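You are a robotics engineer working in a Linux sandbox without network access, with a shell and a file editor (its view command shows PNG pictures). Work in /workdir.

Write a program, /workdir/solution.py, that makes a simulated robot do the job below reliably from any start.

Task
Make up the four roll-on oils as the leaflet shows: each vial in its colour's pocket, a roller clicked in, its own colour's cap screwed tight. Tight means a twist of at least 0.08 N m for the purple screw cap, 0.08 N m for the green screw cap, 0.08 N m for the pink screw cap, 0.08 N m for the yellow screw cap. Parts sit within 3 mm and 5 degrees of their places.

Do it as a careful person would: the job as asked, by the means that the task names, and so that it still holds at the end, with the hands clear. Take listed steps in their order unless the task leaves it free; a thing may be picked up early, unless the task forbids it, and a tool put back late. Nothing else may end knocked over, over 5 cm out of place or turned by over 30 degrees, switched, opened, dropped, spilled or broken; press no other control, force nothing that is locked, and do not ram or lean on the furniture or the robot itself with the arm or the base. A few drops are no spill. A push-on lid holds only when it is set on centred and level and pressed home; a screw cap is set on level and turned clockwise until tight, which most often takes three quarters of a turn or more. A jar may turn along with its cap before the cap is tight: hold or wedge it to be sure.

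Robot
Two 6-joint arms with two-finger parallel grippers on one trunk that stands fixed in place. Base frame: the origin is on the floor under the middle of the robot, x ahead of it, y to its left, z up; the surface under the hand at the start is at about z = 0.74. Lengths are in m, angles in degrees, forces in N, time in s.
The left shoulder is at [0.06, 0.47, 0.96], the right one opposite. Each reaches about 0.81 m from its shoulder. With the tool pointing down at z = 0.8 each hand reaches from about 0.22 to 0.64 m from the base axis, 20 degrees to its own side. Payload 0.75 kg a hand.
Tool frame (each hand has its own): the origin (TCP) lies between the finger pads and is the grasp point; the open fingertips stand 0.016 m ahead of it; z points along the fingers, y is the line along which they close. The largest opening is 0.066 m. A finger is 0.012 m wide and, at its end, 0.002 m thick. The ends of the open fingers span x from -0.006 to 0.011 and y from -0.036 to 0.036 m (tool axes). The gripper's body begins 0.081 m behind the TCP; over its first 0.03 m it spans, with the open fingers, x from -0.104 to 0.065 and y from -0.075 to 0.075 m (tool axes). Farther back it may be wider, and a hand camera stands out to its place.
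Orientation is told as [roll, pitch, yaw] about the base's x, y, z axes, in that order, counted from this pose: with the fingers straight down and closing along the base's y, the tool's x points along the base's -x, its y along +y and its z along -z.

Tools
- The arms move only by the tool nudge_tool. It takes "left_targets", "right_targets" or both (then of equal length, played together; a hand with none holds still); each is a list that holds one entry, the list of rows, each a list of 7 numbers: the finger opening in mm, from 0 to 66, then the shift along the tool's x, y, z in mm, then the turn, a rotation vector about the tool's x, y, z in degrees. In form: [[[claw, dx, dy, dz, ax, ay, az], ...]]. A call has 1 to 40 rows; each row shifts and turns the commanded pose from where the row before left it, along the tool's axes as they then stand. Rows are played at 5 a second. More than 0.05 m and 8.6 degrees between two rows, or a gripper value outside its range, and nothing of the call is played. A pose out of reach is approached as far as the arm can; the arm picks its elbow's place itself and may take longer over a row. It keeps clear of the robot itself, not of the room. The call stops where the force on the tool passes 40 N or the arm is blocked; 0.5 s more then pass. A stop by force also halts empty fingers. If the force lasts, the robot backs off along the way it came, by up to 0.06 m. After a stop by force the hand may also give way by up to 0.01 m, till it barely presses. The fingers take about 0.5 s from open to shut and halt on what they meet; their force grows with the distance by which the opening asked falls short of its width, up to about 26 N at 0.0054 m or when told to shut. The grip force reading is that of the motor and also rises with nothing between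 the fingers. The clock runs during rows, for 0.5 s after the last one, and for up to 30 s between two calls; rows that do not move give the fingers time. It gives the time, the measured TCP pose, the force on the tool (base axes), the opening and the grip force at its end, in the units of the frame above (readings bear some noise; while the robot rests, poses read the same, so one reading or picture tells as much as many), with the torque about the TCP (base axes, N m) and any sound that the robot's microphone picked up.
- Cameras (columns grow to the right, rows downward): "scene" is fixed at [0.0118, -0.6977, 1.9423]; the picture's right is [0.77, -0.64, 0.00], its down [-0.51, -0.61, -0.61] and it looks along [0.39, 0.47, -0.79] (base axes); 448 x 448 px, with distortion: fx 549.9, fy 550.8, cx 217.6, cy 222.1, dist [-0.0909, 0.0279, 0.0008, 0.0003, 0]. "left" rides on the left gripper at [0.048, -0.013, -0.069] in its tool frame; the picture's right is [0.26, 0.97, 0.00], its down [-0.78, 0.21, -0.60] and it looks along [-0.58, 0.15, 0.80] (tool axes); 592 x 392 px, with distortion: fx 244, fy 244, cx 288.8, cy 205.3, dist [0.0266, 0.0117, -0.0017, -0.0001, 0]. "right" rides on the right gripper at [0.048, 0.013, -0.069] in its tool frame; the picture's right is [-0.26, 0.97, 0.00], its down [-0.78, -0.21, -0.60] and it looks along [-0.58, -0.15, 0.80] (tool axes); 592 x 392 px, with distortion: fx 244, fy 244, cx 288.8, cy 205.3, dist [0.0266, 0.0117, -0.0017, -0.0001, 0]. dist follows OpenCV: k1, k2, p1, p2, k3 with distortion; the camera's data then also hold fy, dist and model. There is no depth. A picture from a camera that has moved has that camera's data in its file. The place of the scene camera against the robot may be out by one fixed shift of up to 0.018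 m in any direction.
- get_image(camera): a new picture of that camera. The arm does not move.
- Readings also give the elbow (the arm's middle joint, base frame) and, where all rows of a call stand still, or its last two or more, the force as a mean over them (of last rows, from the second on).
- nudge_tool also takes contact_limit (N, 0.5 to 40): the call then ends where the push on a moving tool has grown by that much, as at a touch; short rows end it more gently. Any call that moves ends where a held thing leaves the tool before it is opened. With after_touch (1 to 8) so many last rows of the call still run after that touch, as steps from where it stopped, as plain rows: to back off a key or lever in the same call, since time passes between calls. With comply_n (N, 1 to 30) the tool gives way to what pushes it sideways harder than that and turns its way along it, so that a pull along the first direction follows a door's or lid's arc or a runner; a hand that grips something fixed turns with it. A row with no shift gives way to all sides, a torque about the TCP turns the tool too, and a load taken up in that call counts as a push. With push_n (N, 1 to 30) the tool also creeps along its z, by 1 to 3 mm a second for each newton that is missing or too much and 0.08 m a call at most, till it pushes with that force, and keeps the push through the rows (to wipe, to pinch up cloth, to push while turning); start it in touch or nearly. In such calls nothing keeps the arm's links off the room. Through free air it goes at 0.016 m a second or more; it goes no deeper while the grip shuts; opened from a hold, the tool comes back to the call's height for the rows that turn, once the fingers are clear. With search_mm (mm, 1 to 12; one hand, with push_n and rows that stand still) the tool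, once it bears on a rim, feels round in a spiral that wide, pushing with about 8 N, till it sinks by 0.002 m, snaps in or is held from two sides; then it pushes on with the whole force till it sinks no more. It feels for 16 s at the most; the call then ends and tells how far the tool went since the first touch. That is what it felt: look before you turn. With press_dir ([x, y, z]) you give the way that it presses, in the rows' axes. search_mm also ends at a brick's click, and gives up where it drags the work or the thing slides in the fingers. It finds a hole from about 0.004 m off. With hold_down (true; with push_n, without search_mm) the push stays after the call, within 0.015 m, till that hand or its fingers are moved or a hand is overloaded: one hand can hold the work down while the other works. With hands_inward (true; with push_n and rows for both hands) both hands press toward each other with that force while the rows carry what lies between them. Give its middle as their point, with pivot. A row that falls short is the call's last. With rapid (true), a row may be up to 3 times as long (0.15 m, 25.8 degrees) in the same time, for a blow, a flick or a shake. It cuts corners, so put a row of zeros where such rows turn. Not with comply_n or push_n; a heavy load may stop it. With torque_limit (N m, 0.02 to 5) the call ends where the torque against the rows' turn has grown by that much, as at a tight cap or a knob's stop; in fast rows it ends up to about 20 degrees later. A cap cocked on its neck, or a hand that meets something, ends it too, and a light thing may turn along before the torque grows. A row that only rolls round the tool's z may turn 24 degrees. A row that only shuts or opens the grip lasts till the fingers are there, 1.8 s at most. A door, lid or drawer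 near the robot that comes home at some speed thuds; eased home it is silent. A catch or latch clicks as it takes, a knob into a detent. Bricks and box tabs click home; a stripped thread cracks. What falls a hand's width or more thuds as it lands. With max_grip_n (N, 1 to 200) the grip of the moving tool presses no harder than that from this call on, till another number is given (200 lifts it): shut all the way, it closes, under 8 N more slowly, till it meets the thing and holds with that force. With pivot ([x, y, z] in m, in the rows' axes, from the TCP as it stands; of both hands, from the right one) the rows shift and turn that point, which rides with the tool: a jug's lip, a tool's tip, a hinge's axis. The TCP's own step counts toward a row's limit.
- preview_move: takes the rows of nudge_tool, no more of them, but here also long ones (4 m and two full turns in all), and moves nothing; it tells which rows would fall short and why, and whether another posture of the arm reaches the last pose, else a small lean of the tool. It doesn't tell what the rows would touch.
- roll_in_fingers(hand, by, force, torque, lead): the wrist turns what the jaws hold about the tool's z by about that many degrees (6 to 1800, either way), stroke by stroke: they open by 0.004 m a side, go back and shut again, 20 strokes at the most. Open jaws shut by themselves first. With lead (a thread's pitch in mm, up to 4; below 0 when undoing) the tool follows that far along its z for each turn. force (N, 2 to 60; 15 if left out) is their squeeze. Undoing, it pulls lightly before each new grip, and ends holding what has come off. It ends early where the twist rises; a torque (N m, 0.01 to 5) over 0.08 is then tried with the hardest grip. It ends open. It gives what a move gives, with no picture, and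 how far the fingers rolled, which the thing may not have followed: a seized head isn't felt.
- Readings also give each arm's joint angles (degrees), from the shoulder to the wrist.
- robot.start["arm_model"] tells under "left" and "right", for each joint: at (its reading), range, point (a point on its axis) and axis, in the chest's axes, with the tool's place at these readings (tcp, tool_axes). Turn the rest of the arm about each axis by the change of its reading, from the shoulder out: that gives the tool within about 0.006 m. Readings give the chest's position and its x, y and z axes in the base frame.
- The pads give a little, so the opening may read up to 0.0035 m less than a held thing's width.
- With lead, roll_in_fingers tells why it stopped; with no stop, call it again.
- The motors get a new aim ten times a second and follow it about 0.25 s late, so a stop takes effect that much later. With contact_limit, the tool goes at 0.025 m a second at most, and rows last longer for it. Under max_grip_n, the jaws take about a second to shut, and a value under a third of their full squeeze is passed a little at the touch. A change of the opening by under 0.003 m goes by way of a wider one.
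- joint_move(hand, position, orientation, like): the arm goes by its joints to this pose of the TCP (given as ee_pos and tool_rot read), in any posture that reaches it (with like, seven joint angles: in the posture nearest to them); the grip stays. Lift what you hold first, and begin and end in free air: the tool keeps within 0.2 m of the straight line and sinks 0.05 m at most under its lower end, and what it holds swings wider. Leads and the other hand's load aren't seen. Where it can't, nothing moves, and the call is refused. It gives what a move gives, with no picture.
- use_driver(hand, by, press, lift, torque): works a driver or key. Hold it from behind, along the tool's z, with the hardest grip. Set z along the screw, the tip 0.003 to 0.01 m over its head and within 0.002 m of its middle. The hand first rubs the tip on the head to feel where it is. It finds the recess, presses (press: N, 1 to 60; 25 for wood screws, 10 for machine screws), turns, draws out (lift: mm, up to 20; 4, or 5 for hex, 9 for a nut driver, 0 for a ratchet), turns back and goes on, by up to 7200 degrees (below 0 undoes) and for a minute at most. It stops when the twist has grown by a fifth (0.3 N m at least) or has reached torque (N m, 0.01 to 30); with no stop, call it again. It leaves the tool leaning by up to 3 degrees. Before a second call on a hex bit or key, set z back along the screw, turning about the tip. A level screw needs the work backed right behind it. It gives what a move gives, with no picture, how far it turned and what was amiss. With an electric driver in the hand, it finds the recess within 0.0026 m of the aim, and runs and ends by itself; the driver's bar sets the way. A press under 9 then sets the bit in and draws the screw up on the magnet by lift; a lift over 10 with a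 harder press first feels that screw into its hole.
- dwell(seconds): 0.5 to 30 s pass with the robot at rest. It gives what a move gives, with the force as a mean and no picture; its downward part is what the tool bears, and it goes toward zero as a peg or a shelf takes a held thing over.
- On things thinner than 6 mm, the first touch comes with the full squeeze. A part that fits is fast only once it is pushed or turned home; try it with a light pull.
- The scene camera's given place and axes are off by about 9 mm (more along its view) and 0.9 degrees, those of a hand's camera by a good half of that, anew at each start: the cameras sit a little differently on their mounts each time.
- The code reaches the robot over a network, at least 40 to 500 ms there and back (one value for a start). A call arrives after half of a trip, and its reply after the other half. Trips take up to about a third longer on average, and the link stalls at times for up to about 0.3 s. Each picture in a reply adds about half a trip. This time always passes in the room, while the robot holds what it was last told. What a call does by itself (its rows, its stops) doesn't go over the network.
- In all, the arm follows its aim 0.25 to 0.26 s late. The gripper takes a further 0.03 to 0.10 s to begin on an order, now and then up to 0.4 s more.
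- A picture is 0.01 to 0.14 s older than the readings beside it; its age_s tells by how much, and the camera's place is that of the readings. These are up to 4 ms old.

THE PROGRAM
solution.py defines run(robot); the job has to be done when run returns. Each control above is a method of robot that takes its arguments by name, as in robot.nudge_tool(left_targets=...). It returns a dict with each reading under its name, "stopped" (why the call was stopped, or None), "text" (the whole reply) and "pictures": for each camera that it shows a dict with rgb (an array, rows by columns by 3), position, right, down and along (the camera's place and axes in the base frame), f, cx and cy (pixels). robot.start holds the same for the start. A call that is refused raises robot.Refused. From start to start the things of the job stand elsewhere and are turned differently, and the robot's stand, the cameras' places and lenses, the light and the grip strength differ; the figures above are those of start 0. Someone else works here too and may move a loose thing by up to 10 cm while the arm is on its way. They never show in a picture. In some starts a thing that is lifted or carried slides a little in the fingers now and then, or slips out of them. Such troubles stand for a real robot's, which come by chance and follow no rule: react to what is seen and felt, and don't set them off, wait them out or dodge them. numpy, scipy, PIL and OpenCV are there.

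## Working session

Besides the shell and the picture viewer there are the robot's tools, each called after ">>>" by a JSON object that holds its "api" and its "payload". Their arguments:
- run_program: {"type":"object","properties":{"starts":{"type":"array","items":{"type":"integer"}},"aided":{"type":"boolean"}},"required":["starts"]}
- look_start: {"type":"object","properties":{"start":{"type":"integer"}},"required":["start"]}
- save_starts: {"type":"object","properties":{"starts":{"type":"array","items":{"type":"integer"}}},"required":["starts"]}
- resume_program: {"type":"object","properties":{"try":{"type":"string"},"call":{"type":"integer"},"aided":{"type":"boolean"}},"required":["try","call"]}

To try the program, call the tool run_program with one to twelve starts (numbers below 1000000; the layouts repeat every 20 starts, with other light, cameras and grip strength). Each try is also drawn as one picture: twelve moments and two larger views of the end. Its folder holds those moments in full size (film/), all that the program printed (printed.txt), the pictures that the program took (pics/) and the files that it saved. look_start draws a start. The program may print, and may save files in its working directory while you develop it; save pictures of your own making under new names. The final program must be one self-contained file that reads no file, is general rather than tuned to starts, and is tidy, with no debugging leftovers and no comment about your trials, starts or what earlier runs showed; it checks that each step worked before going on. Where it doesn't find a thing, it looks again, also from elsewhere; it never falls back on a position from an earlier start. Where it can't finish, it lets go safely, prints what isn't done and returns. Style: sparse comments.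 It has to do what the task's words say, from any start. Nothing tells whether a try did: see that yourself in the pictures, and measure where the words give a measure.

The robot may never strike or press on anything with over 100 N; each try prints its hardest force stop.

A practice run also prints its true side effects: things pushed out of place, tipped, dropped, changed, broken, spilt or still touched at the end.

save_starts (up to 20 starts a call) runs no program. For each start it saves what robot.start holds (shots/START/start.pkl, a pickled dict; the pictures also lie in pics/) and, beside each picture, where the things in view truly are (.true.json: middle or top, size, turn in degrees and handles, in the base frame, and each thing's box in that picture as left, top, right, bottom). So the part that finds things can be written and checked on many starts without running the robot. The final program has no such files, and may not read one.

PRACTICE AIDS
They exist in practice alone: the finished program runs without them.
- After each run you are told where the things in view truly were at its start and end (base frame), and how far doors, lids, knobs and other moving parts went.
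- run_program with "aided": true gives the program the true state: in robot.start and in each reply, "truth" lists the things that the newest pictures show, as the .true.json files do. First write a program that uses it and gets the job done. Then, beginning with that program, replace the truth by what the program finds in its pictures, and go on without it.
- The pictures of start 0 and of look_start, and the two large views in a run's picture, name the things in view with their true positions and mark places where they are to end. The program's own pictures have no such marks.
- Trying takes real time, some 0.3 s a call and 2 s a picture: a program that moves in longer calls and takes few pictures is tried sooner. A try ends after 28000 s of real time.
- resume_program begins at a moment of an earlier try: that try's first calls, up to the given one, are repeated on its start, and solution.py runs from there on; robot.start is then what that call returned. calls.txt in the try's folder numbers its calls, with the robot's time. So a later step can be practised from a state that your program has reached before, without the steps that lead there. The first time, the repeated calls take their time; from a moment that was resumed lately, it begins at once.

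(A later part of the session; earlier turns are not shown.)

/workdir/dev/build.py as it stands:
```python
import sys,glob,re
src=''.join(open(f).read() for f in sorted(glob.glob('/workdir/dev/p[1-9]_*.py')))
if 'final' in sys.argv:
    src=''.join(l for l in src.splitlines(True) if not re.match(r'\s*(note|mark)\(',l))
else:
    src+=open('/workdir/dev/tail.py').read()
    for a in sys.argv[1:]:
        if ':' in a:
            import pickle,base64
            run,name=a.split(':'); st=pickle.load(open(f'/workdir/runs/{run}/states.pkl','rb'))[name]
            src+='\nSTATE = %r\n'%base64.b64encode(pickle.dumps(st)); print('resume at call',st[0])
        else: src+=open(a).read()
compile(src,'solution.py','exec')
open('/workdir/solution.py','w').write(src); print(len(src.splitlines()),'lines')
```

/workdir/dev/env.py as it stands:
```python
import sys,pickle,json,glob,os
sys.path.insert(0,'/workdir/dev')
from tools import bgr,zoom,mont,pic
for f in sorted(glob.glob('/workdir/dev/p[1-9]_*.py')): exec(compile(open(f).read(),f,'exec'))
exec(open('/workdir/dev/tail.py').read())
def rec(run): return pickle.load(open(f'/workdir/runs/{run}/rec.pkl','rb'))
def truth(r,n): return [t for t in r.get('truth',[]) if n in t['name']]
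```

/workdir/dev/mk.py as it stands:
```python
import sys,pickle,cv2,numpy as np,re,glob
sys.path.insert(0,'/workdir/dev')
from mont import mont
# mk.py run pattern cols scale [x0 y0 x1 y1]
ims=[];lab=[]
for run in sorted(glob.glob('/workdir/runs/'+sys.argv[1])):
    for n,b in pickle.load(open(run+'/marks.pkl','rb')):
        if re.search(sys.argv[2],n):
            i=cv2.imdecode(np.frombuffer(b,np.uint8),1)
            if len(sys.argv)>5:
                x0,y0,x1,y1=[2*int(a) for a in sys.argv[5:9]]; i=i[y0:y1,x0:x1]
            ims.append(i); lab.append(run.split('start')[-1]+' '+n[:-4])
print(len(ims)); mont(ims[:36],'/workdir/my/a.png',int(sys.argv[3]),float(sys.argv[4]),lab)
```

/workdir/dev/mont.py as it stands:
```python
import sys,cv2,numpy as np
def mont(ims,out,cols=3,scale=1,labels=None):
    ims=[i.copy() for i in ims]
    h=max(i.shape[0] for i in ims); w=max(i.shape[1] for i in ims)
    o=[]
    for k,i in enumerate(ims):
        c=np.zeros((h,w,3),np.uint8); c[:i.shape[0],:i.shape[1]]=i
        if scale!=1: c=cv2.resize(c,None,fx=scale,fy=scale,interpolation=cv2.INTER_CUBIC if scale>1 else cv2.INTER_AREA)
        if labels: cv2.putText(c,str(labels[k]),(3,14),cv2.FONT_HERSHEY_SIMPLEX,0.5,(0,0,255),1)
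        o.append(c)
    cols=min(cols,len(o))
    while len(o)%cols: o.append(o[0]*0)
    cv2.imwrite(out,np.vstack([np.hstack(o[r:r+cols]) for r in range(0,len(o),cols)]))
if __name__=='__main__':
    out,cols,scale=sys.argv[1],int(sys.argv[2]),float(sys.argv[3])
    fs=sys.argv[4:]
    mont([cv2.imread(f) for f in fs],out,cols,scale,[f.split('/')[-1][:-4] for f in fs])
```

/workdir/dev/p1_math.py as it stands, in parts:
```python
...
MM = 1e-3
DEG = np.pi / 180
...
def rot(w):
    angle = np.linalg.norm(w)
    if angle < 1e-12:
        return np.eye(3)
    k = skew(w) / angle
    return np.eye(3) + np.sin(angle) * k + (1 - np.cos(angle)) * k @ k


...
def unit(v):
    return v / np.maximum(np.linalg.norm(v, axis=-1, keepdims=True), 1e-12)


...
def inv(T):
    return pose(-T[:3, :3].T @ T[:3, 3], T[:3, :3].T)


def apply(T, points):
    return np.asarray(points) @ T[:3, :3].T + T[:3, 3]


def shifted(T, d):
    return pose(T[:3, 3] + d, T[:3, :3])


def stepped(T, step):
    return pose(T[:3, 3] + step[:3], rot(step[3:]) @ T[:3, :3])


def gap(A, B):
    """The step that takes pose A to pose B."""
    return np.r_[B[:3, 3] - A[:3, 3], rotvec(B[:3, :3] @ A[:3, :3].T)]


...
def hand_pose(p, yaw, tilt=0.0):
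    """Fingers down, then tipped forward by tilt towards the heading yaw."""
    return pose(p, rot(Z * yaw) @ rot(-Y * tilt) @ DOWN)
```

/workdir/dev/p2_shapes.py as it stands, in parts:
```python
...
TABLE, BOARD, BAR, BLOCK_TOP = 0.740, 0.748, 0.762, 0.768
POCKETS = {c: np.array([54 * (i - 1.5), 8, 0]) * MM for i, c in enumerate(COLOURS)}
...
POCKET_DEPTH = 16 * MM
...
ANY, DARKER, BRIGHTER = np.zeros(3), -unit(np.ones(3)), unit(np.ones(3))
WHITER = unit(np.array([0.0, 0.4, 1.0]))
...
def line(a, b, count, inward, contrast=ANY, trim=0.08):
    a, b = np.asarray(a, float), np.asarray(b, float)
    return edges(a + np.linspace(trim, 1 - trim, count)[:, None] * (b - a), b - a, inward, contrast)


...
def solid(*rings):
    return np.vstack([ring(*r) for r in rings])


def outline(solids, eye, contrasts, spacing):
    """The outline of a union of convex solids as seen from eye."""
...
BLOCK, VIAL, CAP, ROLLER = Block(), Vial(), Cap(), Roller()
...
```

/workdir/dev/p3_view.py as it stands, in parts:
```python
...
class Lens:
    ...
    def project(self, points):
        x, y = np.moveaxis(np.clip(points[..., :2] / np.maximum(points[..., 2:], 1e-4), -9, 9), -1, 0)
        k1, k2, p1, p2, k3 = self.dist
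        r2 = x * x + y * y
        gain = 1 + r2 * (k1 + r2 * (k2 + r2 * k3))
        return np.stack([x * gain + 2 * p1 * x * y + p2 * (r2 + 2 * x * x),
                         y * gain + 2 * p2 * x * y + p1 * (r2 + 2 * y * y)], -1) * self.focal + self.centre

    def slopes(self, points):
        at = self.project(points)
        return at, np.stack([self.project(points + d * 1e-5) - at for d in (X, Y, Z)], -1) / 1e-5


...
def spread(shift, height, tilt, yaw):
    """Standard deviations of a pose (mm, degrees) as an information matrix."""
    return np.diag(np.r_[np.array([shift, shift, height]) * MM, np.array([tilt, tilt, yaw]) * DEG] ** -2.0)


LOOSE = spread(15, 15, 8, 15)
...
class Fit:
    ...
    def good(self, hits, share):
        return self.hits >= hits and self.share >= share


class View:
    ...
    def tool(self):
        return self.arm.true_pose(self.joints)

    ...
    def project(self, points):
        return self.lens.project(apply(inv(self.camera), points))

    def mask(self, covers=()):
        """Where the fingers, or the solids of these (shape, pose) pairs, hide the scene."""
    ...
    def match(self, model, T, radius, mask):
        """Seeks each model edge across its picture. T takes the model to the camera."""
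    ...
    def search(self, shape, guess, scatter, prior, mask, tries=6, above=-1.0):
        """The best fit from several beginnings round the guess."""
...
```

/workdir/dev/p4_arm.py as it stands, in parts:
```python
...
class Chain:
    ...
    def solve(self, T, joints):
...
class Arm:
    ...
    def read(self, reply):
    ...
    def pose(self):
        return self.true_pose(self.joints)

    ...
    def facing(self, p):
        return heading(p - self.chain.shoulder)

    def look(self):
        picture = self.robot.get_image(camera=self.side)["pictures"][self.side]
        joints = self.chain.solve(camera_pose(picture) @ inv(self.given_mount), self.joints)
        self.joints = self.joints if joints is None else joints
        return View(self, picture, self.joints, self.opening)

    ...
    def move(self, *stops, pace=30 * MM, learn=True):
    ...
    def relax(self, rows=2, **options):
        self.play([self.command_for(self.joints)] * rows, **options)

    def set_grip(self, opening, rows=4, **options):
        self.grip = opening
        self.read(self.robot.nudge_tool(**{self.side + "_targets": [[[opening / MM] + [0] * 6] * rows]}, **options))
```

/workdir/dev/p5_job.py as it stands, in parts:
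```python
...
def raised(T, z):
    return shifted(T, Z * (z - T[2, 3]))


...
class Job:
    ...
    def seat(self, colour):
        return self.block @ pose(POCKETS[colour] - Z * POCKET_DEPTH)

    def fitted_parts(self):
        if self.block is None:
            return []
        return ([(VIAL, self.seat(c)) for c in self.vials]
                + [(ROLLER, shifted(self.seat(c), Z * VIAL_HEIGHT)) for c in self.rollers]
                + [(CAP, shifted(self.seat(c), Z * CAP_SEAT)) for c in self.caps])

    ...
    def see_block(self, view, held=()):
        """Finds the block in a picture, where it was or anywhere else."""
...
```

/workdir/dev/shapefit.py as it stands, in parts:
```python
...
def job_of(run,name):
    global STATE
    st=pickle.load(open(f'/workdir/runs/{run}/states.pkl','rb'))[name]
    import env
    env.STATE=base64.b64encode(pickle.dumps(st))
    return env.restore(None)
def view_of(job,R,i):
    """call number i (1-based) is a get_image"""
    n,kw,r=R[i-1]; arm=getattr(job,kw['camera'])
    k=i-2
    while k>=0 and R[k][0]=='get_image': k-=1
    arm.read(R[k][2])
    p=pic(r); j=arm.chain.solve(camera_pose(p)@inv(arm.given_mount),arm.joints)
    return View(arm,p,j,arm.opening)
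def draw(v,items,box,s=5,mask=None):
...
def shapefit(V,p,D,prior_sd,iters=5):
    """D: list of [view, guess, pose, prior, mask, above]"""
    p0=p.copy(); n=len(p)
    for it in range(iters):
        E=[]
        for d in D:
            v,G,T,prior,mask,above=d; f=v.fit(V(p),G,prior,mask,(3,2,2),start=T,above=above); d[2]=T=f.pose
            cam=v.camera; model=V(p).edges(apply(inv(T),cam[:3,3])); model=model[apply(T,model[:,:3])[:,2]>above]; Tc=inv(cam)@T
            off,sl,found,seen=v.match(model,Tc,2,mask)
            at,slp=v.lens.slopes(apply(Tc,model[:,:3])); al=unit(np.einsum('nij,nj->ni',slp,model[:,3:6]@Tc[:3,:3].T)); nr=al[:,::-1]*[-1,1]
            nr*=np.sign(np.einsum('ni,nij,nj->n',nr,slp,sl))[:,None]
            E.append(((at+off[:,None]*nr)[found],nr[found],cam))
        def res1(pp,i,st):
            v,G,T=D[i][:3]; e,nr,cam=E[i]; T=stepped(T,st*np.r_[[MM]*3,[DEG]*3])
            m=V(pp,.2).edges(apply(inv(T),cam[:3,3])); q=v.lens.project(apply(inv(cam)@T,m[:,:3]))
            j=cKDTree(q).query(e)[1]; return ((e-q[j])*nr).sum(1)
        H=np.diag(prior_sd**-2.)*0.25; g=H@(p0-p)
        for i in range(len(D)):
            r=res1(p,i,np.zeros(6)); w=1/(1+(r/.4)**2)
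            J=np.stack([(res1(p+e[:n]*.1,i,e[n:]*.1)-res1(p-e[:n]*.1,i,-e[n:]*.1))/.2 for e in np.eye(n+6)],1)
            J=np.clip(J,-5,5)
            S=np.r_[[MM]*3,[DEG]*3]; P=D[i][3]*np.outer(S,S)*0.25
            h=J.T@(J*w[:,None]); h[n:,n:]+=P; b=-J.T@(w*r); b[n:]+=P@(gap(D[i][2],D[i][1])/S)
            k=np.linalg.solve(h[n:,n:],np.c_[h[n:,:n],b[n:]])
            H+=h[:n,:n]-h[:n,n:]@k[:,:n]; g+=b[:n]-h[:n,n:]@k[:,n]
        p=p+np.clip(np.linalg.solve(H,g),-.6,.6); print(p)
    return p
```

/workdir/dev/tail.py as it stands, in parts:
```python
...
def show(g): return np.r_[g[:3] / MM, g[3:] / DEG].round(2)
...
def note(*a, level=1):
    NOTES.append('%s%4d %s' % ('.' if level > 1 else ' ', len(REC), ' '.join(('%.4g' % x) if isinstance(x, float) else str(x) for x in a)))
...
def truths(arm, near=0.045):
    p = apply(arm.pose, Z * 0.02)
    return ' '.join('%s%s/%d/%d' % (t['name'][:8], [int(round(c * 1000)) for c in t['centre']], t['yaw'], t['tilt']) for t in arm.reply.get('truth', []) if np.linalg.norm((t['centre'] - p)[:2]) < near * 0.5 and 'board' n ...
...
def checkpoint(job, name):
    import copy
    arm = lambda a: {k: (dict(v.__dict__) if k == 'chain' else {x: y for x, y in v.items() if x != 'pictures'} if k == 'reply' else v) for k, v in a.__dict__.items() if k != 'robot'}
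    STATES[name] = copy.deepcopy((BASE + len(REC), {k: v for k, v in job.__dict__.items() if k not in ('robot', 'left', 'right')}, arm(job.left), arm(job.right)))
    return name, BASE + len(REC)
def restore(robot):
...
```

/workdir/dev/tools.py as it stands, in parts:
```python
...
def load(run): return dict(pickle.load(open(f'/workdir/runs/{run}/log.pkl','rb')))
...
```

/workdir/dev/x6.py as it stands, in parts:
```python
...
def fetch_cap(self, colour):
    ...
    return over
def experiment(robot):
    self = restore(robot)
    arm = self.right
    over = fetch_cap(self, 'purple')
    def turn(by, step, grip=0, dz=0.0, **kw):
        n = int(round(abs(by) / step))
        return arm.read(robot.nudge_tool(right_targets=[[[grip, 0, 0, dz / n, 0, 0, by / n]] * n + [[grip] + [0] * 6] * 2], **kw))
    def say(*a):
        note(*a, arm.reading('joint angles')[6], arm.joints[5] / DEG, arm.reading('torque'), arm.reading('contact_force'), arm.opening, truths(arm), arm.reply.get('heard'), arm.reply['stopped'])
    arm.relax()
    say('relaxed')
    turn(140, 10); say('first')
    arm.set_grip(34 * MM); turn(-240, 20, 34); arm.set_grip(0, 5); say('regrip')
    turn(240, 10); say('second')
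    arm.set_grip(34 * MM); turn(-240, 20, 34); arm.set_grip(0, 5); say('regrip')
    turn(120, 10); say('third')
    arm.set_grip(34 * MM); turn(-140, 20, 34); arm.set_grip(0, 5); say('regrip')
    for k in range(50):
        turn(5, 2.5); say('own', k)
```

>>> {"api": "run_program", "payload": {"starts": [13,3,9,0], "aided": true}}

```text
start 13: the program ran to its end; ended at 120 s after 58 calls; force stops 0; side effects: none; picture: runs/023_start13/film.png
truly, at the start (base frame, m): slate filling block middle [0.562, -0.074, 0.754], turned -84.0 degrees; lavender oil vial middle [0.607, 0.193, 0.784], turned -99.0 degrees; mint oil vial middle [0.542, 0.294, 0.784], turned -99.0 degrees; rose oil vial middle [0.621, 0.282, 0.784], turned -99.0 degrees; lemon oil vial middle [0.528, 0.205, 0.784], turned -99.0 degrees; roller ball middle [0.606, -0.323, 0.764], turned -97.0 degrees; purple screw cap middle [0.514, -0.413, 0.763], turned -97.0 degrees; roller ball middle [0.599, -0.372, 0.764], turned -97.0 degrees; green screw cap middle [0.527, -0.31, 0.763], turned -97.0 degrees; roller ball middle [0.593, -0.422, 0.764], turned -97.0 degrees; pink screw cap middle [0.507, -0.464, 0.763], turned -97.0 degrees; roller ball middle [0.587, -0.471, 0.764], turned -97.0 degrees; yellow screw cap middle [0.52, -0.361, 0.763], turned -97.0 degrees; roller board middle [0.547, -0.391, 0.751], turned -97.0 degrees
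truly, at the end (base frame, m): slate filling block middle [0.36, -0.068, 0.754], turned -154.0 degrees; lavender oil vial middle [0.607, 0.193, 0.784], turned -99.0 degrees; mint oil vial middle [0.542, 0.294, 0.784], turned -99.0 degrees; rose oil vial middle [0.621, 0.282, 0.784], turned -99.0 degrees; lemon oil vial middle [0.528, 0.205, 0.784], turned -99.0 degrees; roller ball middle [0.606, -0.323, 0.764], turned -97.0 degrees; purple screw cap middle [0.514, -0.413, 0.763], turned -97.0 degrees; roller ball middle [0.599, -0.372, 0.764], turned -97.0 degrees; green screw cap middle [0.527, -0.31, 0.763], turned -97.0 degrees; roller ball middle [0.593, -0.422, 0.764], turned -97.0 degrees; pink screw cap middle [0.507, -0.464, 0.763], turned -97.0 degrees; roller ball middle [0.587, -0.471, 0.764], turned -97.0 degrees; yellow screw cap middle [0.52, -0.361, 0.763], turned -97.0 degrees; roller board middle [0.547, -0.391, 0.751], turned -97.0 degrees; oil bottle board middle [0.564, 0.245, 0.744], turned -99.0 degrees; roll-on set leaflet middle [0.776, -0.131, 0.873], turned -86.0 degrees

start 3: the program ran to its end; ended at 94 s after 40 calls; force stops 0; side effects: none; picture: runs/023_start3/film.png
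truly, at the start (base frame, m): slate filling block middle [0.585, -0.022, 0.754], turned -86.0 degrees; lavender oil vial middle [0.624, 0.198, 0.784], turned -92.0 degrees; mint oil vial middle [0.548, 0.291, 0.784], turned -92.0 degrees; rose oil vial middle [0.628, 0.288, 0.784], turned -92.0 degrees; lemon oil vial middle [0.544, 0.201, 0.784], turned -92.0 degrees; roller ball middle [0.608, -0.314, 0.764], turned -90.0 degrees; purple screw cap middle [0.528, -0.414, 0.763], turned -90.0 degrees; roller ball middle [0.608, -0.364, 0.764], turned -90.0 degrees; green screw cap middle [0.528, -0.31, 0.763], turned -90.0 degrees; roller ball middle [0.608, -0.414, 0.764], turned -90.0 degrees; pink screw cap middle [0.528, -0.466, 0.763], turned -90.0 degrees; roller ball middle [0.608, -0.464, 0.764], turned -90.0 degrees; yellow screw cap middle [0.528, -0.362, 0.763], turned -90.0 degrees; roller board middle [0.558, -0.389, 0.751], turned -90.0 degrees; oil bottle board middle [0.576, 0.245, 0.744], turned -92.0 degrees
truly, at the end (base frame, m): slate filling block middle [0.358, -0.081, 0.754], turned -149.0 degrees; lavender oil vial middle [0.624, 0.198, 0.784], turned -92.0 degrees; mint oil vial middle [0.548, 0.291, 0.784], turned -92.0 degrees; rose oil vial middle [0.628, 0.288, 0.784], turned -92.0 degrees; lemon oil vial middle [0.544, 0.201, 0.784], turned -92.0 degrees; roller ball middle [0.608, -0.314, 0.764], turned -90.0 degrees; purple screw cap middle [0.528, -0.414, 0.763], turned -90.0 degrees; roller ball middle [0.608, -0.364, 0.764], turned -90.0 degrees; green screw cap middle [0.528, -0.31, 0.763], turned -90.0 degrees; roller ball middle [0.608, -0.414, 0.764], turned -90.0 degrees; pink screw cap middle [0.528, -0.466, 0.763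], turned -90.0 degrees; roller ball middle [0.608, -0.464, 0.764], turned -90.0 degrees; yellow screw cap middle [0.528, -0.362, 0.763], turned -90.0 degrees; roller board middle [0.558, -0.389, 0.751], turned -90.0 degrees; oil bottle board middle [0.576, 0.245, 0.744], turned -92.0 degrees; roll-on set leaflet middle [0.795, -0.117, 0.873], turned -90.0 degrees
lution.py", line 1108, in run
    (globals().get('experiment') or _run)(Recorder(robot))
    ~~~~~~~~~~~~~~~~~~~~~~~~~~~~~~~~~~~~~^^^^^^^^^^^^^^^^^
  File "solution.py", line 1128, in experiment
    arm.move(hand_pose(p, yaw + a * DEG))
    ~~~~~~~~^^^^^^^^^^^^^^^^^^^^^^^^^^^^^
  File "solution.py", line 648, in move
    self.play(commands + [self.command_for(path[-1])])
    ~~~~~~~~~^^^^^^^^^^^^^^^^^^^^^^^^^^^^^^^^^^^^^^^^^
  File "solution.py", line 619, in play
    raise Trouble(f"the {self.side} arm was stopped: {stopped}")
<run_path>.Trouble: the right arm was stopped: stopped in row 7 (right hand): the arm was blocked (hand on the other arm); the commanded pose is now the measured one

start 9: the program ran to its end; ended at 82 s after 38 calls; force stops 0; side effects: none; picture: runs/023_start9/film.png
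truly, at the start (base frame, m): slate filling block middle [0.553, -0.09, 0.754], turned -80.0 degrees; lavender oil vial middle [0.615, 0.205, 0.784], turned -90.0 degrees; mint oil vial middle [0.535, 0.295, 0.784], turned -90.0 degrees; rose oil vial middle [0.615, 0.295, 0.784], turned -90.0 degrees; lemon oil vial middle [0.535, 0.205, 0.784], turned -90.0 degrees; roller ball middle [0.605, -0.328, 0.764], turned -94.0 degrees; purple screw cap middle [0.518, -0.423, 0.763], turned -94.0 degrees; roller ball middle [0.601, -0.378, 0.764], turned -94.0 degrees; green screw cap middle [0.525, -0.319, 0.763], turned -94.0 degrees; roller ball middle [0.598, -0.427, 0.764], turned -94.0 degrees; pink screw cap middle [0.514, -0.475, 0.763], turned -94.0 degrees; roller ball middle [0.594, -0.477, 0.764], turned -94.0 degrees; yellow screw cap middle [0.522, -0.371, 0.763], turned -94.0 degrees; roller board middle [0.55, -0.399, 0.751], turned -94.0 degrees; oil bottle board middle [0.565, 0.25, 0.744], turned -90.0 degrees
truly, at the end (base frame, m): slate filling block middle [0.359, -0.08, 0.754], turned -152.0 degrees; lavender oil vial middle [0.615, 0.205, 0.784], turned -90.0 degrees; mint oil vial middle [0.535, 0.295, 0.784], turned -90.0 degrees; rose oil vial middle [0.615, 0.295, 0.784], turned -90.0 degrees; lemon oil vial middle [0.535, 0.205, 0.784], turned -90.0 degrees; roller ball middle [0.605, -0.328, 0.764], turned -94.0 degrees; purple screw cap middle [0.518, -0.423, 0.763], turned -94.0 degrees; roller ball middle [0.601, -0.378, 0.764], turned -94.0 degrees; green screw cap middle [0.525, -0.319, 0.763], turned -94.0 degrees; roller ball middle [0.598, -0.427, 0.764], turned -94.0 degrees; pink screw cap middle [0.514, -0.475, 0.763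], turned -94.0 degrees; roller ball middle [0.594, -0.477, 0.764], turned -94.0 degrees; yellow screw cap middle [0.522, -0.371, 0.763], turned -94.0 degrees; roller board middle [0.55, -0.399, 0.751], turned -94.0 degrees; oil bottle board middle [0.565, 0.25, 0.744], turned -90.0 degrees; roll-on set leaflet middle [0.795, -0.044, 0.873], turned -96.0 degrees
lution.py", line 1108, in run
    (globals().get('experiment') or _run)(Recorder(robot))
    ~~~~~~~~~~~~~~~~~~~~~~~~~~~~~~~~~~~~~^^^^^^^^^^^^^^^^^
  File "solution.py", line 1128, in experiment
    arm.move(hand_pose(p, yaw + a * DEG))
    ~~~~~~~~^^^^^^^^^^^^^^^^^^^^^^^^^^^^^
  File "solution.py", line 648, in move
    self.play(commands + [self.command_for(path[-1])])
    ~~~~~~~~~^^^^^^^^^^^^^^^^^^^^^^^^^^^^^^^^^^^^^^^^^
  File "solution.py", line 619, in play
    raise Trouble(f"the {self.side} arm was stopped: {stopped}")
<run_path>.Trouble: the right arm was stopped: stopped in row 6 (right hand): the arm was blocked (hand on the other arm); the commanded pose is now the measured one

start 0: the program ran to its end; ended at 124 s after 59 calls; force stops 0; side effects: none; picture: runs/023_start0/film.png
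truly, at the start (base frame, m): slate filling block middle [0.577, -0.021, 0.754], turned -112.0 degrees; lavender oil vial middle [0.607, 0.205, 0.784], turned -99.0 degrees; mint oil vial middle [0.542, 0.306, 0.784], turned -99.0 degrees; rose oil vial middle [0.621, 0.294, 0.784], turned -99.0 degrees; lemon oil vial middle [0.528, 0.217, 0.784], turned -99.0 degrees; roller ball middle [0.611, -0.321, 0.764], turned -84.0 degrees; purple screw cap middle [0.542, -0.43, 0.763], turned -84.0 degrees; roller ball middle [0.617, -0.371, 0.764], turned -84.0 degrees; green screw cap middle [0.532, -0.327, 0.763], turned -84.0 degrees; roller ball middle [0.622, -0.421, 0.764], turned -84.0 degrees; pink screw cap middle [0.547, -0.482, 0.763], turned -84.0 degrees; roller ball middle [0.627, -0.471, 0.764], turned -84.0 degrees; yellow screw cap middle [0.537, -0.378, 0.763], turned -84.0 degrees; roller board middle [0.569, -0.401, 0.751], turned -84.0 degrees
truly, at the end (base frame, m): slate filling block middle [0.338, -0.034, 0.754], turned -169.0 degrees; lavender oil vial middle [0.607, 0.205, 0.784], turned -99.0 degrees; mint oil vial middle [0.542, 0.306, 0.784], turned -99.0 degrees; rose oil vial middle [0.621, 0.294, 0.784], turned -99.0 degrees; lemon oil vial middle [0.528, 0.217, 0.784], turned -99.0 degrees; roller ball middle [0.611, -0.321, 0.764], turned -84.0 degrees; purple screw cap middle [0.542, -0.43, 0.763], turned -84.0 degrees; roller ball middle [0.617, -0.371, 0.764], turned -84.0 degrees; green screw cap middle [0.532, -0.327, 0.763], turned -84.0 degrees; roller ball middle [0.622, -0.421, 0.764], turned -84.0 degrees; pink screw cap middle [0.547, -0.482, 0.763], turned -84.0 degrees; roller ball middle [0.627, -0.471, 0.764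], turned -84.0 degrees; yellow screw cap middle [0.537, -0.378, 0.763], turned -84.0 degrees; oil bottle board middle [0.564, 0.257, 0.744], turned -99.0 degrees
```

```bash
cd /workdir && cat > dev/d4.py <<'E'
from shapefit import *
from scipy.optimize import least_squares
for run in sorted(glob.glob('/workdir/runs/023*')):
    run=run.split('/')[-1]
    job=job_of(run,'axis'); st,R=rec(run); k0=pickle.load(open(f'/workdir/runs/{run}/states.pkl','rb'))['axis'][0]
    print(run, st['left_ee_pos'], st['right_ee_pos'])
    arm=job.right; O=[]
    for i in range(k0,len(R)):
        if R[i][0]=='get_image':
            v=view_of(job,R,i+1)
            f=v.search(BLOCK,job.block,spread(4,1,1,2),spread(15,10,5,8),v.mask(),6)
            if f.good(50,.75): O.append((v,inv(v.camera)@f.pose,f.information))
    if len(O)<5: continue
    def res(x,full=False):
        M=stepped(arm.mount,np.r_[x[0]*MM,x[1]*MM,0,0,0,0]) 
        M=pose(R=rot(np.r_[x[2:4],0]*DEG))@M
        B=stepped(job.block,x[4:10]*np.r_[[MM]*3,[DEG]*3]); out=[]
        for v,C,I in O:
            g=gap(v.tool@M@C,B); L=np.linalg.cholesky(np.linalg.inv(np.linalg.inv(I+LOOSE)+np.linalg.inv(spread(.2,.2,.1,.1))))
            out.append(show(g) if full else L.T@g)
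        return np.array(out) if full else np.concatenate(out)
    r=least_squares(res,np.zeros(10)); print(len(O),r.x[:4],np.sqrt(np.diag(np.linalg.inv(r.jac.T@r.jac)))[:4],'chi',np.sqrt(np.mean(r.fun**2)), 'at tip',r.x[0]+r.x[3]*DEG*15,r.x[1]-r.x[2]*DEG*15, 'mount',show(gap(arm.given_mount,arm.mount))); 
    if run.endswith('13'): print(res(r.x,True))
E
cd dev && python3 d4.py
```

```text
023_start0 [0.3812, 0.6346, 0.9461] [0.4214, -0.3158, 1.0322]
12 [-0.11  0.85 -0.03  0.26] [0.09 0.09 0.05 0.05] chi 1.1030846251222235 at tip -0.042000026276565156 0.8558925869987803 mount [-0.15 -0.97  3.29 -0.02 -0.77  0.36]
023_start13 [0.2871, 0.0417, 1.0487] [0.3704, -0.3132, 1.0745]
12 [ 0.15  0.51 -0.07  0.3 ] [0.09 0.08 0.04 0.05] chi 0.8596802663330508 at tip 0.2314719839513265 0.5302171899502921 mount [ 1.04 -4.11  5.73 -0.04 -0.16  0.08]
[[ 0.09 -0.25 -0.06 -0.18 -0.18 -0.  ]
 [ 0.23 -0.15  0.23  0.32  0.19  0.08]
 [ 0.32 -0.3  -0.14  0.28  0.1   0.04]
 [-0.04 -0.34  0.18 -0.03 -0.09  0.01]
 [-0.15 -0.59  0.11  0.23  0.21 -0.  ]
 [-0.14  0.16 -0.08 -0.29 -0.1  -0.04]
 [-0.28  0.13 -0.17 -0.18 -0.08 -0.04]
 [ 0.12  0.04 -0.19 -0.38 -0.12 -0.04]
 [-0.02  0.41 -0.04  0.07  0.16  0.05]
 [ 0.05  0.34 -0.1   0.17  0.03 -0.01]
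 [-0.12  0.25  0.15 -0.04 -0.19 -0.02]
 [ 0.02  0.19  0.07  0.12  0.06 -0.01]]
023_start3 [0.3525, 0.0369, 0.9996] [0.4013, -0.2724, 1.0439]
023_start9 [0.3536, 0.0173, 0.9945] [0.3559, -0.2773, 1.0265]
```

```bash
cd /workdir && python3 - <<'E'
s=open('dev/x6.py').read()
s=s[:s.index('def experiment')]+'''def experiment(robot):
    self = restore(robot)
    arm = self.right
    over = fetch_cap(self, 'purple')
    arm.relax(); arm.set_grip(46 * MM); self.caps.add('purple')
    note('checkpoint', checkpoint(self, 'multi'))
    for colour, zs in (('purple', (0.847, 0.875)), ('pink', (0.86,)), ('yellow', (0.85,))):
        for z in zs:
            p = np.r_[self.seat(colour)[:2, 3], z]
            yaw = arm.facing(p)
            arm.move(hand_pose(p, yaw))
            for a in (-75, -150, -75, 0, 75, 150, 75):
                arm.move(hand_pose(p, yaw + a * DEG))
                if a != 75 * np.sign(a) or not seen.get(a):
                    self.see_block(arm.look()); note(colour, a, truths(arm))
                seen[a] = not seen.get(a)
            arm.move(hand_pose(p, yaw))
        arm.move(raised(arm.pose, 0.885))
        if colour != 'yellow':
            arm.move(hand_pose(np.r_[self.seat({'purple': 'pink', 'pink': 'yellow'}[colour])[:2, 3], 0.885], yaw))
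seen = {}
'''
open('dev/x6.py','w').write(s)
E
python3 dev/build.py dev/x6.py 018_start13:rollers
```

```text
resume at call 252
1176 lines
```

>>> {"api": "resume_program", "payload": {"try": "018_start13", "call": 252, "aided": true}}

```text
start 13: the program ran to its end; ended at 668 s after 87 calls; force stops 0; side effects: none; picture: runs/024_start13/film.png
truly, at the start (base frame, m): slate filling block middle [0.562, -0.074, 0.754], turned -84.0 degrees; lavender oil vial middle [0.607, 0.193, 0.784], turned -99.0 degrees; mint oil vial middle [0.542, 0.294, 0.784], turned -99.0 degrees; rose oil vial middle [0.621, 0.282, 0.784], turned -99.0 degrees; lemon oil vial middle [0.528, 0.205, 0.784], turned -99.0 degrees; roller ball middle [0.606, -0.323, 0.764], turned -97.0 degrees; purple screw cap middle [0.514, -0.413, 0.763], turned -97.0 degrees; roller ball middle [0.599, -0.372, 0.764], turned -97.0 degrees; green screw cap middle [0.527, -0.31, 0.763], turned -97.0 degrees; roller ball middle [0.593, -0.422, 0.764], turned -97.0 degrees; pink screw cap middle [0.507, -0.464, 0.763], turned -97.0 degrees; roller ball middle [0.587, -0.471, 0.764], turned -97.0 degrees; yellow screw cap middle [0.52, -0.361, 0.763], turned -97.0 degrees; roller board middle [0.547, -0.391, 0.751], turned -97.0 degrees
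truly, at the end (base frame, m): slate filling block middle [0.359, -0.066, 0.754], turned -155.0 degrees; lavender oil vial middle [0.436, -0.038, 0.788], turned -155.0 degrees; mint oil vial middle [0.387, -0.061, 0.788], turned -155.0 degrees; rose oil vial middle [0.338, -0.085, 0.788], turned -155.0 degrees; lemon oil vial middle [0.29, -0.107, 0.788], turned -155.0 degrees; purple screw cap middle [0.436, -0.038, 0.834], turned -55.0 degrees; roller ball middle [0.387, -0.061, 0.827], turned -56.0 degrees; green screw cap middle [0.528, -0.31, 0.763], turned -97.0 degrees; roller ball middle [0.338, -0.085, 0.827], turned -47.0 degrees; pink screw cap middle [0.509, -0.465, 0.763], turned -97.0 degrees; roller ball middle [0.213, -0.202, 0.748], turned -74.0 degrees; yellow screw cap middle [0.522, -0.362, 0.763], turned -97.0 degrees; oil bottle board middle [0.564, 0.245, 0.744], turned -99.0 degrees; roller board middle [0.548, -0.391, 0.751], turned -97.0 degrees
```

```bash
cd /workdir && grep -v '^\.' runs/024_start13/notes.txt | sed -n '/checkpoint/,$p' | grep -v calibrate | cut -c1-200; python3 dev/mk.py 024_start13 'm00[3-9].*block' 5 0.2
```

```text
   28 checkpoint ('multi', 280)
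   31   block 0 75 75 [-0.37 -0.97  0.45 -0.22 -0.1   0.07]
   31 purple -75 lavender[436, -38, 788]/-155/0 roller b[436, -38, 827]/-63/0 purple s[436, -38, 834]/-55/0
   33   block 0 111 119 [-0.67  0.41  1.08  0.25  0.35 -0.05]
   33 purple -150 lavender[436, -38, 788]/-155/0 roller b[436, -38, 827]/-63/0 purple s[436, -38, 834]/-55/0
   36   block 0 62 62 [ 1.29  0.48 -1.11 -0.14 -0.24 -0.01]
   36 purple 0 lavender[436, -38, 788]/-155/0 roller b[436, -38, 827]/-63/0 purple s[436, -38, 834]/-55/0
   38   block 0 56 57 [-0.93  0.84  0.17 -0.2  -0.29  0.  ]
   38 purple 75 lavender[436, -38, 788]/-155/0 roller b[436, -38, 827]/-63/0 purple s[436, -38, 834]/-55/0
   40   block 0 131 142 [-0.93 -0.23  0.79 -0.01  0.83 -0.02]
   40 purple 150 lavender[436, -38, 788]/-155/0 roller b[436, -38, 827]/-63/0 purple s[436, -38, 834]/-55/0
   45   block 0 86 88 [ 1.63 -1.73 -0.81  0.14 -0.53  0.03]
   45 purple -75 lavender[436, -38, 788]/-155/0 roller b[436, -38, 827]/-63/0 purple s[436, -38, 834]/-55/0
   47   block 0 132 139 [-1.05  0.28  1.07  0.34  0.33 -0.12]
   47 purple -150 lavender[436, -38, 788]/-155/0 roller b[436, -38, 827]/-63/0 purple s[436, -38, 834]/-55/0
   51   block 0 93 100 [ 0.82  1.68 -0.93 -0.66 -0.36  0.04]
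   51 purple 75 lavender[436, -38, 788]/-155/0 roller b[436, -38, 827]/-63/0 purple s[436, -38, 834]/-55/0
   53   block 0 146 152 [-1.09 -0.61  0.24  0.16  0.45 -0.02]
   53 purple 150 lavender[436, -38, 788]/-155/0 roller b[436, -38, 827]/-63/0 purple s[436, -38, 834]/-55/0
   60   block 0 134 140 [ 2.   -3.15  0.29 -0.14 -0.38  0.21]
   60 pink -75 rose oil[338, -85, 788]/-155/0 roller b[338, -85, 827]/-47/0
   62   block 0 110 110 [-1.08  0.46  0.    0.46  0.22 -0.06]
   62 pink -150 rose oil[338, -85, 788]/-155/0 roller b[338, -85, 827]/-47/0
   65   block 0 128 128 [ 1.5   0.43  0.29  0.19 -0.46 -0.09]
   65 pink 0 rose oil[338, -85, 788]/-155/0 roller b[338, -85, 827]/-47/0
   67   block 0 116 118 [-1.1   1.34  0.23 -0.19  0.49  0.15]
   67 pink 75 rose oil[338, -85, 788]/-155/0 roller b[338, -85, 827]/-47/0
   69   block 0 120 120 [-0.8  -1.08 -0.3   0.07  0.18 -0.07]
   69 pink 150 rose oil[338, -85, 788]/-155/0 roller b[338, -85, 827]/-47/0
   76   block 0 90 90 [ 1.74 -1.59  0.93 -0.07 -0.42  0.16]
   76 yellow -75 lemon oi[290, -107, 788]/-155/0
   78   block 0 70 70 [-1.07  0.32 -0.44  0.16  0.13 -0.05]
   78 yellow -150 lemon oi[290, -107, 788]/-155/0
   82   block 0 101 104 [ 0.5   1.51 -0.08 -0.11  0.11  0.04]
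   82 yellow 75 lemon oi[290, -107, 788]/-155/0
   84   block 0 76 76 [-0.84 -0.9  -0.33  0.15  0.12 -0.1 ]
   84 yellow 150 lemon oi[290, -107, 788]/-155/0
18
```

View /workdir/my/a.png

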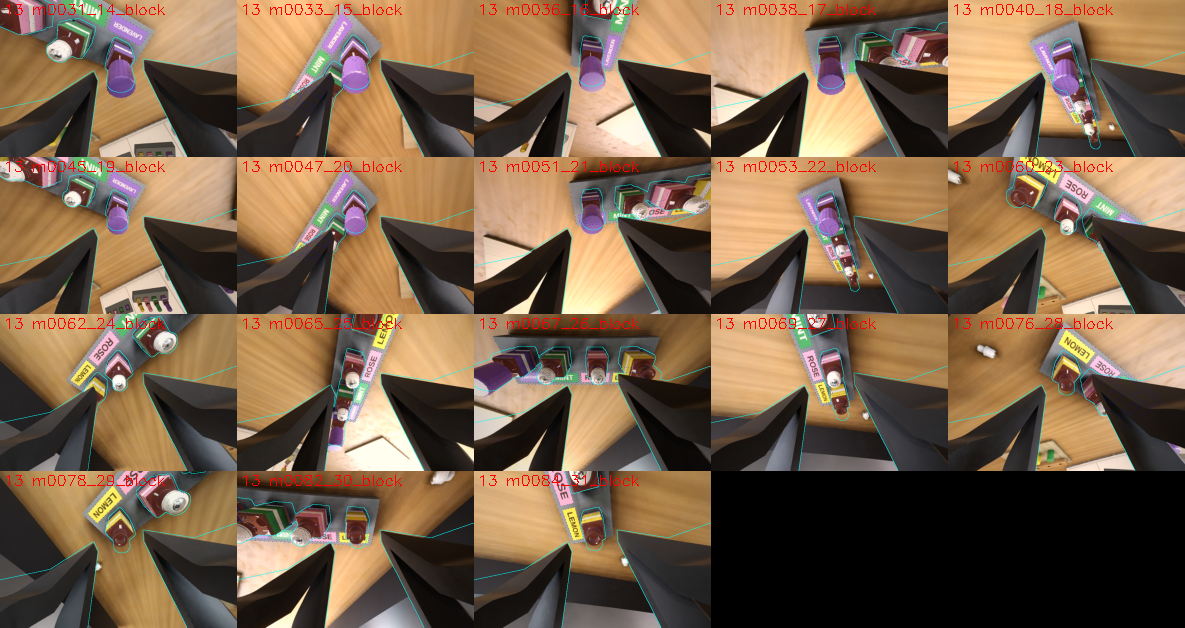

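```bash
cd /workdir && cat > dev/d5.py <<'E'
from shapefit import *
from scipy.optimize import least_squares
run='024_start13'
job=job_of(run,'multi'); st,R=rec(run); arm=job.right; O=[]
job.rollers-={'yellow'}
import env; env.CAP_SEAT=67*MM
for i in range(28,len(R)):
    if R[i][0]=='get_image':
        v=view_of(job,R,i+1); m=v.mask(job.fitted_parts())
        f=v.search(BLOCK,job.block,spread(4,1,1,2),spread(15,10,5,8),m,6)
        O.append((v,inv(v.camera)@f.pose,f.information,i+1))
def mount(x): return pose(R=rot(np.r_[x[2:4],0]*DEG))@stepped(arm.mount,np.r_[x[0]*MM,x[1]*MM,0,0,0,0])
def res(x,full=False):
    M=mount(x); out=[]
    for v,C,I,k in O:
        j=0 if k<55 else 1 if k<72 else 2
        B=stepped(job.block,x[4+6*j:10+6*j]*np.r_[[MM]*3,[DEG]*3])
        g=gap(v.tool@M@C,B); L=np.linalg.cholesky(np.linalg.inv(np.linalg.inv(I+LOOSE)+np.linalg.inv(spread(.2,.2,.1,.1))))
        out.append(show(g) if full else L.T@g)
    return np.array(out) if full else np.concatenate(out)
r=least_squares(res,np.zeros(22)); print(r.x[:4],'chi',np.sqrt(np.mean(r.fun**2))); print(r.x[4:].reshape(3,6)); print(res(r.x,True).std(0))
arm.mount=mount(r.x); B=[stepped(job.block,r.x[4+6*j:10+6*j]*np.r_[[MM]*3,[DEG]*3]) for j in range(3)]
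def shared(V,p,sd,views,T,above,covers,iters=5):
    p0=p.copy(); n=len(p); S=np.r_[[MM]*3,[DEG]*3]; T0=T
    for it in range(iters):
        H=np.diag(np.r_[sd,[2,2,2,.3,.3,1]]**-2.)*.25; g=H@np.r_[p0-p,gap(T,T0)/S]
        for v in views:
            cam=v.camera; mask=v.mask(covers)
            def mod(pp,TT,sp): 
                m=V(pp,sp).edges(apply(inv(TT),cam[:3,3])); return m[apply(TT,m[:,:3])[:,2]>above]
            model=mod(p,T,1); Tc=inv(cam)@T
            off,sl,found,seen=v.match(model,Tc,4 if it<2 else 2,mask)
            at,slp=v.lens.slopes(apply(Tc,model[:,:3])); al=unit(np.einsum('nij,nj->ni',slp,model[:,3:6]@Tc[:3,:3].T)); nr=al[:,::-1]*[-1,1]
            nr*=np.sign(np.einsum('ni,nij,nj->n',nr,slp,sl))[:,None]
            e,nr=(at+off[:,None]*nr)[found],nr[found]
            def r1(d):
                TT=stepped(T,d[n:]*S); q=v.lens.project(apply(inv(cam)@TT,mod(p+d[:n],TT,.2)[:,:3])); return ((e-q[cKDTree(q).query(e)[1]])*nr).sum(1)
            r0=r1(np.zeros(n+6)); w=1/(1+(r0/.5)**2); J=np.clip(np.stack([(r1(d*.1)-r1(-d*.1))/.2 for d in np.eye(n+6)],1),-5,5)
            H+=J.T@(J*w[:,None]); g-=J.T@(w*r0)
        d=np.clip(np.linalg.solve(H,g),-1,1); p=p+d[:n]; T=stepped(T,d[n:]*S); print(p,show(gap(T0,T)))
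    return p,T
class C:
    size=7*MM
    def __init__(s,p,sp=1.5):
        s.sp=sp; r0,r1,h,c=p; s.solids=[solid((r0,0),(r1,h-c),(r1-c,h))]
    def edges(s,eye): return outline(s.solids,eye,(ANY,),s.sp*MM)
seat=lambda j,c: B[j]@pose(POCKETS[c]-Z*POCKET_DEPTH)
vs=[o[0] for o in O if o[3]<55]
p,T=shared(C,np.array([11.5,11.5,30,.8]),np.array([1,1,1,1.]),vs,shifted(seat(0,'purple'),Z*.067),-1,[])
ims=[]
for v in vs[:4]:
    c=v.project(apply(T,Z*.015)); ims.append(draw(v,[(C(p),T)],(c[0]-45,c[1]-60,c[0]+45,c[1]+60),3))
class V:
    size=6*MM
    def __init__(s,p,sp=1.5):
        s.p=p; s.sp=sp
        b0,b1,b2,b3,w,top,cz,nr,cr,w2,h,sr=p
        s.solids=[solid((cr,0.3,12),(cr,top,12)),solid((.3,b0,w),(.3,b3,w)),solid((sr,top),(nr,cz)),solid((nr,cz),(nr,h))]
    def edges(s,eye):
        b0,b1,b2,b3,w,top,cz,nr,cr,w2,h,sr=s.p
        rows=[outline(s.solids,eye,(DARKER,ANY,DARKER,DARKER),s.sp*MM)]
        for out in (X,Y,-X,-Y):
            if unit(eye-out*12*MM-Z*30*MM)@out>0.2:
                half=np.cross(Z,out)*11*MM
                for z,up,c,ww in zip((b0,b1,b2,b3),(1,1,-1,-1),(BRIGHTER,WHITER,WHITER,BRIGHTER),(w,w2,w2,w)):
                    m=(out*ww+Z*z)*MM
                    rows.append(line(m-half,m+half,int(16/s.sp),Z*up,c))
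        return np.vstack(rows)
vs=[o[0] for o in O if o[3]>72]
p,T=shared(V,np.array([17.7,31.7,39.1,51.3,12.3,54.2,58.4,7.7,2,12.35,71.7,11.5]),np.array([.5,.5,.5,.5,.3,.5,.5,.3,.5,.3,.3,.5]),vs,seat(2,'yellow'),BLOCK_TOP+.001,[])
for v in vs[:4]:
    c=v.project(apply(T,Z*.05)); ims.append(draw(v,[(V(p),T)],(c[0]-45,c[1]-60,c[0]+45,c[1]+60),3))
class Ro:
    size=4*MM
    def __init__(s,p,sp=0.7):
        s.sp=sp; rf,hf,rb,hb,rc,hc=p
        s.solids=[solid((rf,0),(rf,hf)),solid((rb,hf),(rb,hb),(rc,hc),(3.2,13),(1.2,13.9))]
    def edges(s,eye): return outline(s.solids,eye,(WHITER,WHITER),s.sp*MM)
vs=[o[0] for o in O if 55<o[3]<72]
p,T=shared(Ro,np.array([7.6,1.3,7,9.9,5.3,11.7]),np.array([.3,.3,.3,.5,.3,.3]),vs,shifted(seat(1,'pink'),Z*.072),-1,[])
for v in vs[:4]:
    c=v.project(apply(T,Z*.0)); ims.append(draw(v,[(Ro(p),T)],(c[0]-45,c[1]-60,c[0]+45,c[1]+60),3))
mont(ims,'/workdir/my/a.png',4,1)
E
cd dev && python3 d5.py
```

```text
[ 0.25  0.03 -0.36  0.46] chi 15.586221436990593
[[ -0.56  -0.05   0.29  -1.43  -0.57   0.04]
 [ -0.84  -2.76  -0.09  -0.27  -0.33  -0.03]
 [  0.43  -3.41   3.2  -25.59 -11.86   0.49]]
[ 1.42  0.95  1.79 11.74  5.68  0.46]
[11.48 11.42 30.05  0.95] [ 0.03  0.35  0.13  0.27  0.21 -1.  ]
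[11.44 11.41 29.93  0.83] [ 0.04  0.56  0.12  0.54  0.32 -0.52]
[11.45 11.41 29.88  0.92] [0.06 0.68 0.25 0.71 0.33 0.17]
[11.45 11.41 29.84  0.96] [0.07 0.74 0.34 0.8  0.34 0.24]
[11.47 11.4  29.8   1.  ] [0.07 0.78 0.44 0.85 0.34 0.12]
[17.11 31.65 39.16 51.59 12.29 54.29 58.4   7.73  1.79 12.26 71.67 11.5 ] [ 0.16 -0.14 -0.15  0.06 -0.39 -0.31]
[16.87 31.45 39.1  51.89 12.28 54.34 58.4   7.77  1.62 12.21 71.65 11.5 ] [ 0.31 -0.2  -0.21  0.19 -0.76 -0.7 ]
[16.95 31.66 39.22 51.98 12.28 54.32 58.4   7.83  1.58 12.41 71.68 11.5 ] [ 0.41 -0.26 -0.32  0.28 -0.94 -0.9 ]
[17.18 31.45 39.11 52.11 12.29 54.3  58.4   7.91  1.52 12.38 71.71 11.5 ] [ 0.49 -0.32 -0.48  0.37 -1.03 -0.96]
[17.39 31.38 39.32 52.15 12.28 54.24 58.4   7.98  1.47 12.53 71.72 11.5 ] [ 0.63 -0.4  -0.62  0.41 -1.16 -0.9 ]
[ 7.54  1.33  7.   10.07  5.3  11.7 ] [ 0.9   0.29  0.16  0.   -0.    0.2 ]
[ 7.58  1.25  7.01 10.09  5.3  11.7 ] [ 1.09  0.37  0.25  0.11 -0.07 -0.36]
[ 7.59  1.23  7.   10.11  5.3  11.7 ] [ 1.18  0.41  0.34  0.07 -0.11  0.01]
[ 7.6   1.25  6.99 10.11  5.3  11.7 ] [ 1.22  0.44  0.42  0.   -0.12 -0.08]
[ 7.6  1.2  7.  10.1  5.3 11.7] [ 1.24  0.45  0.47 -0.02 -0.11  0.05]
```

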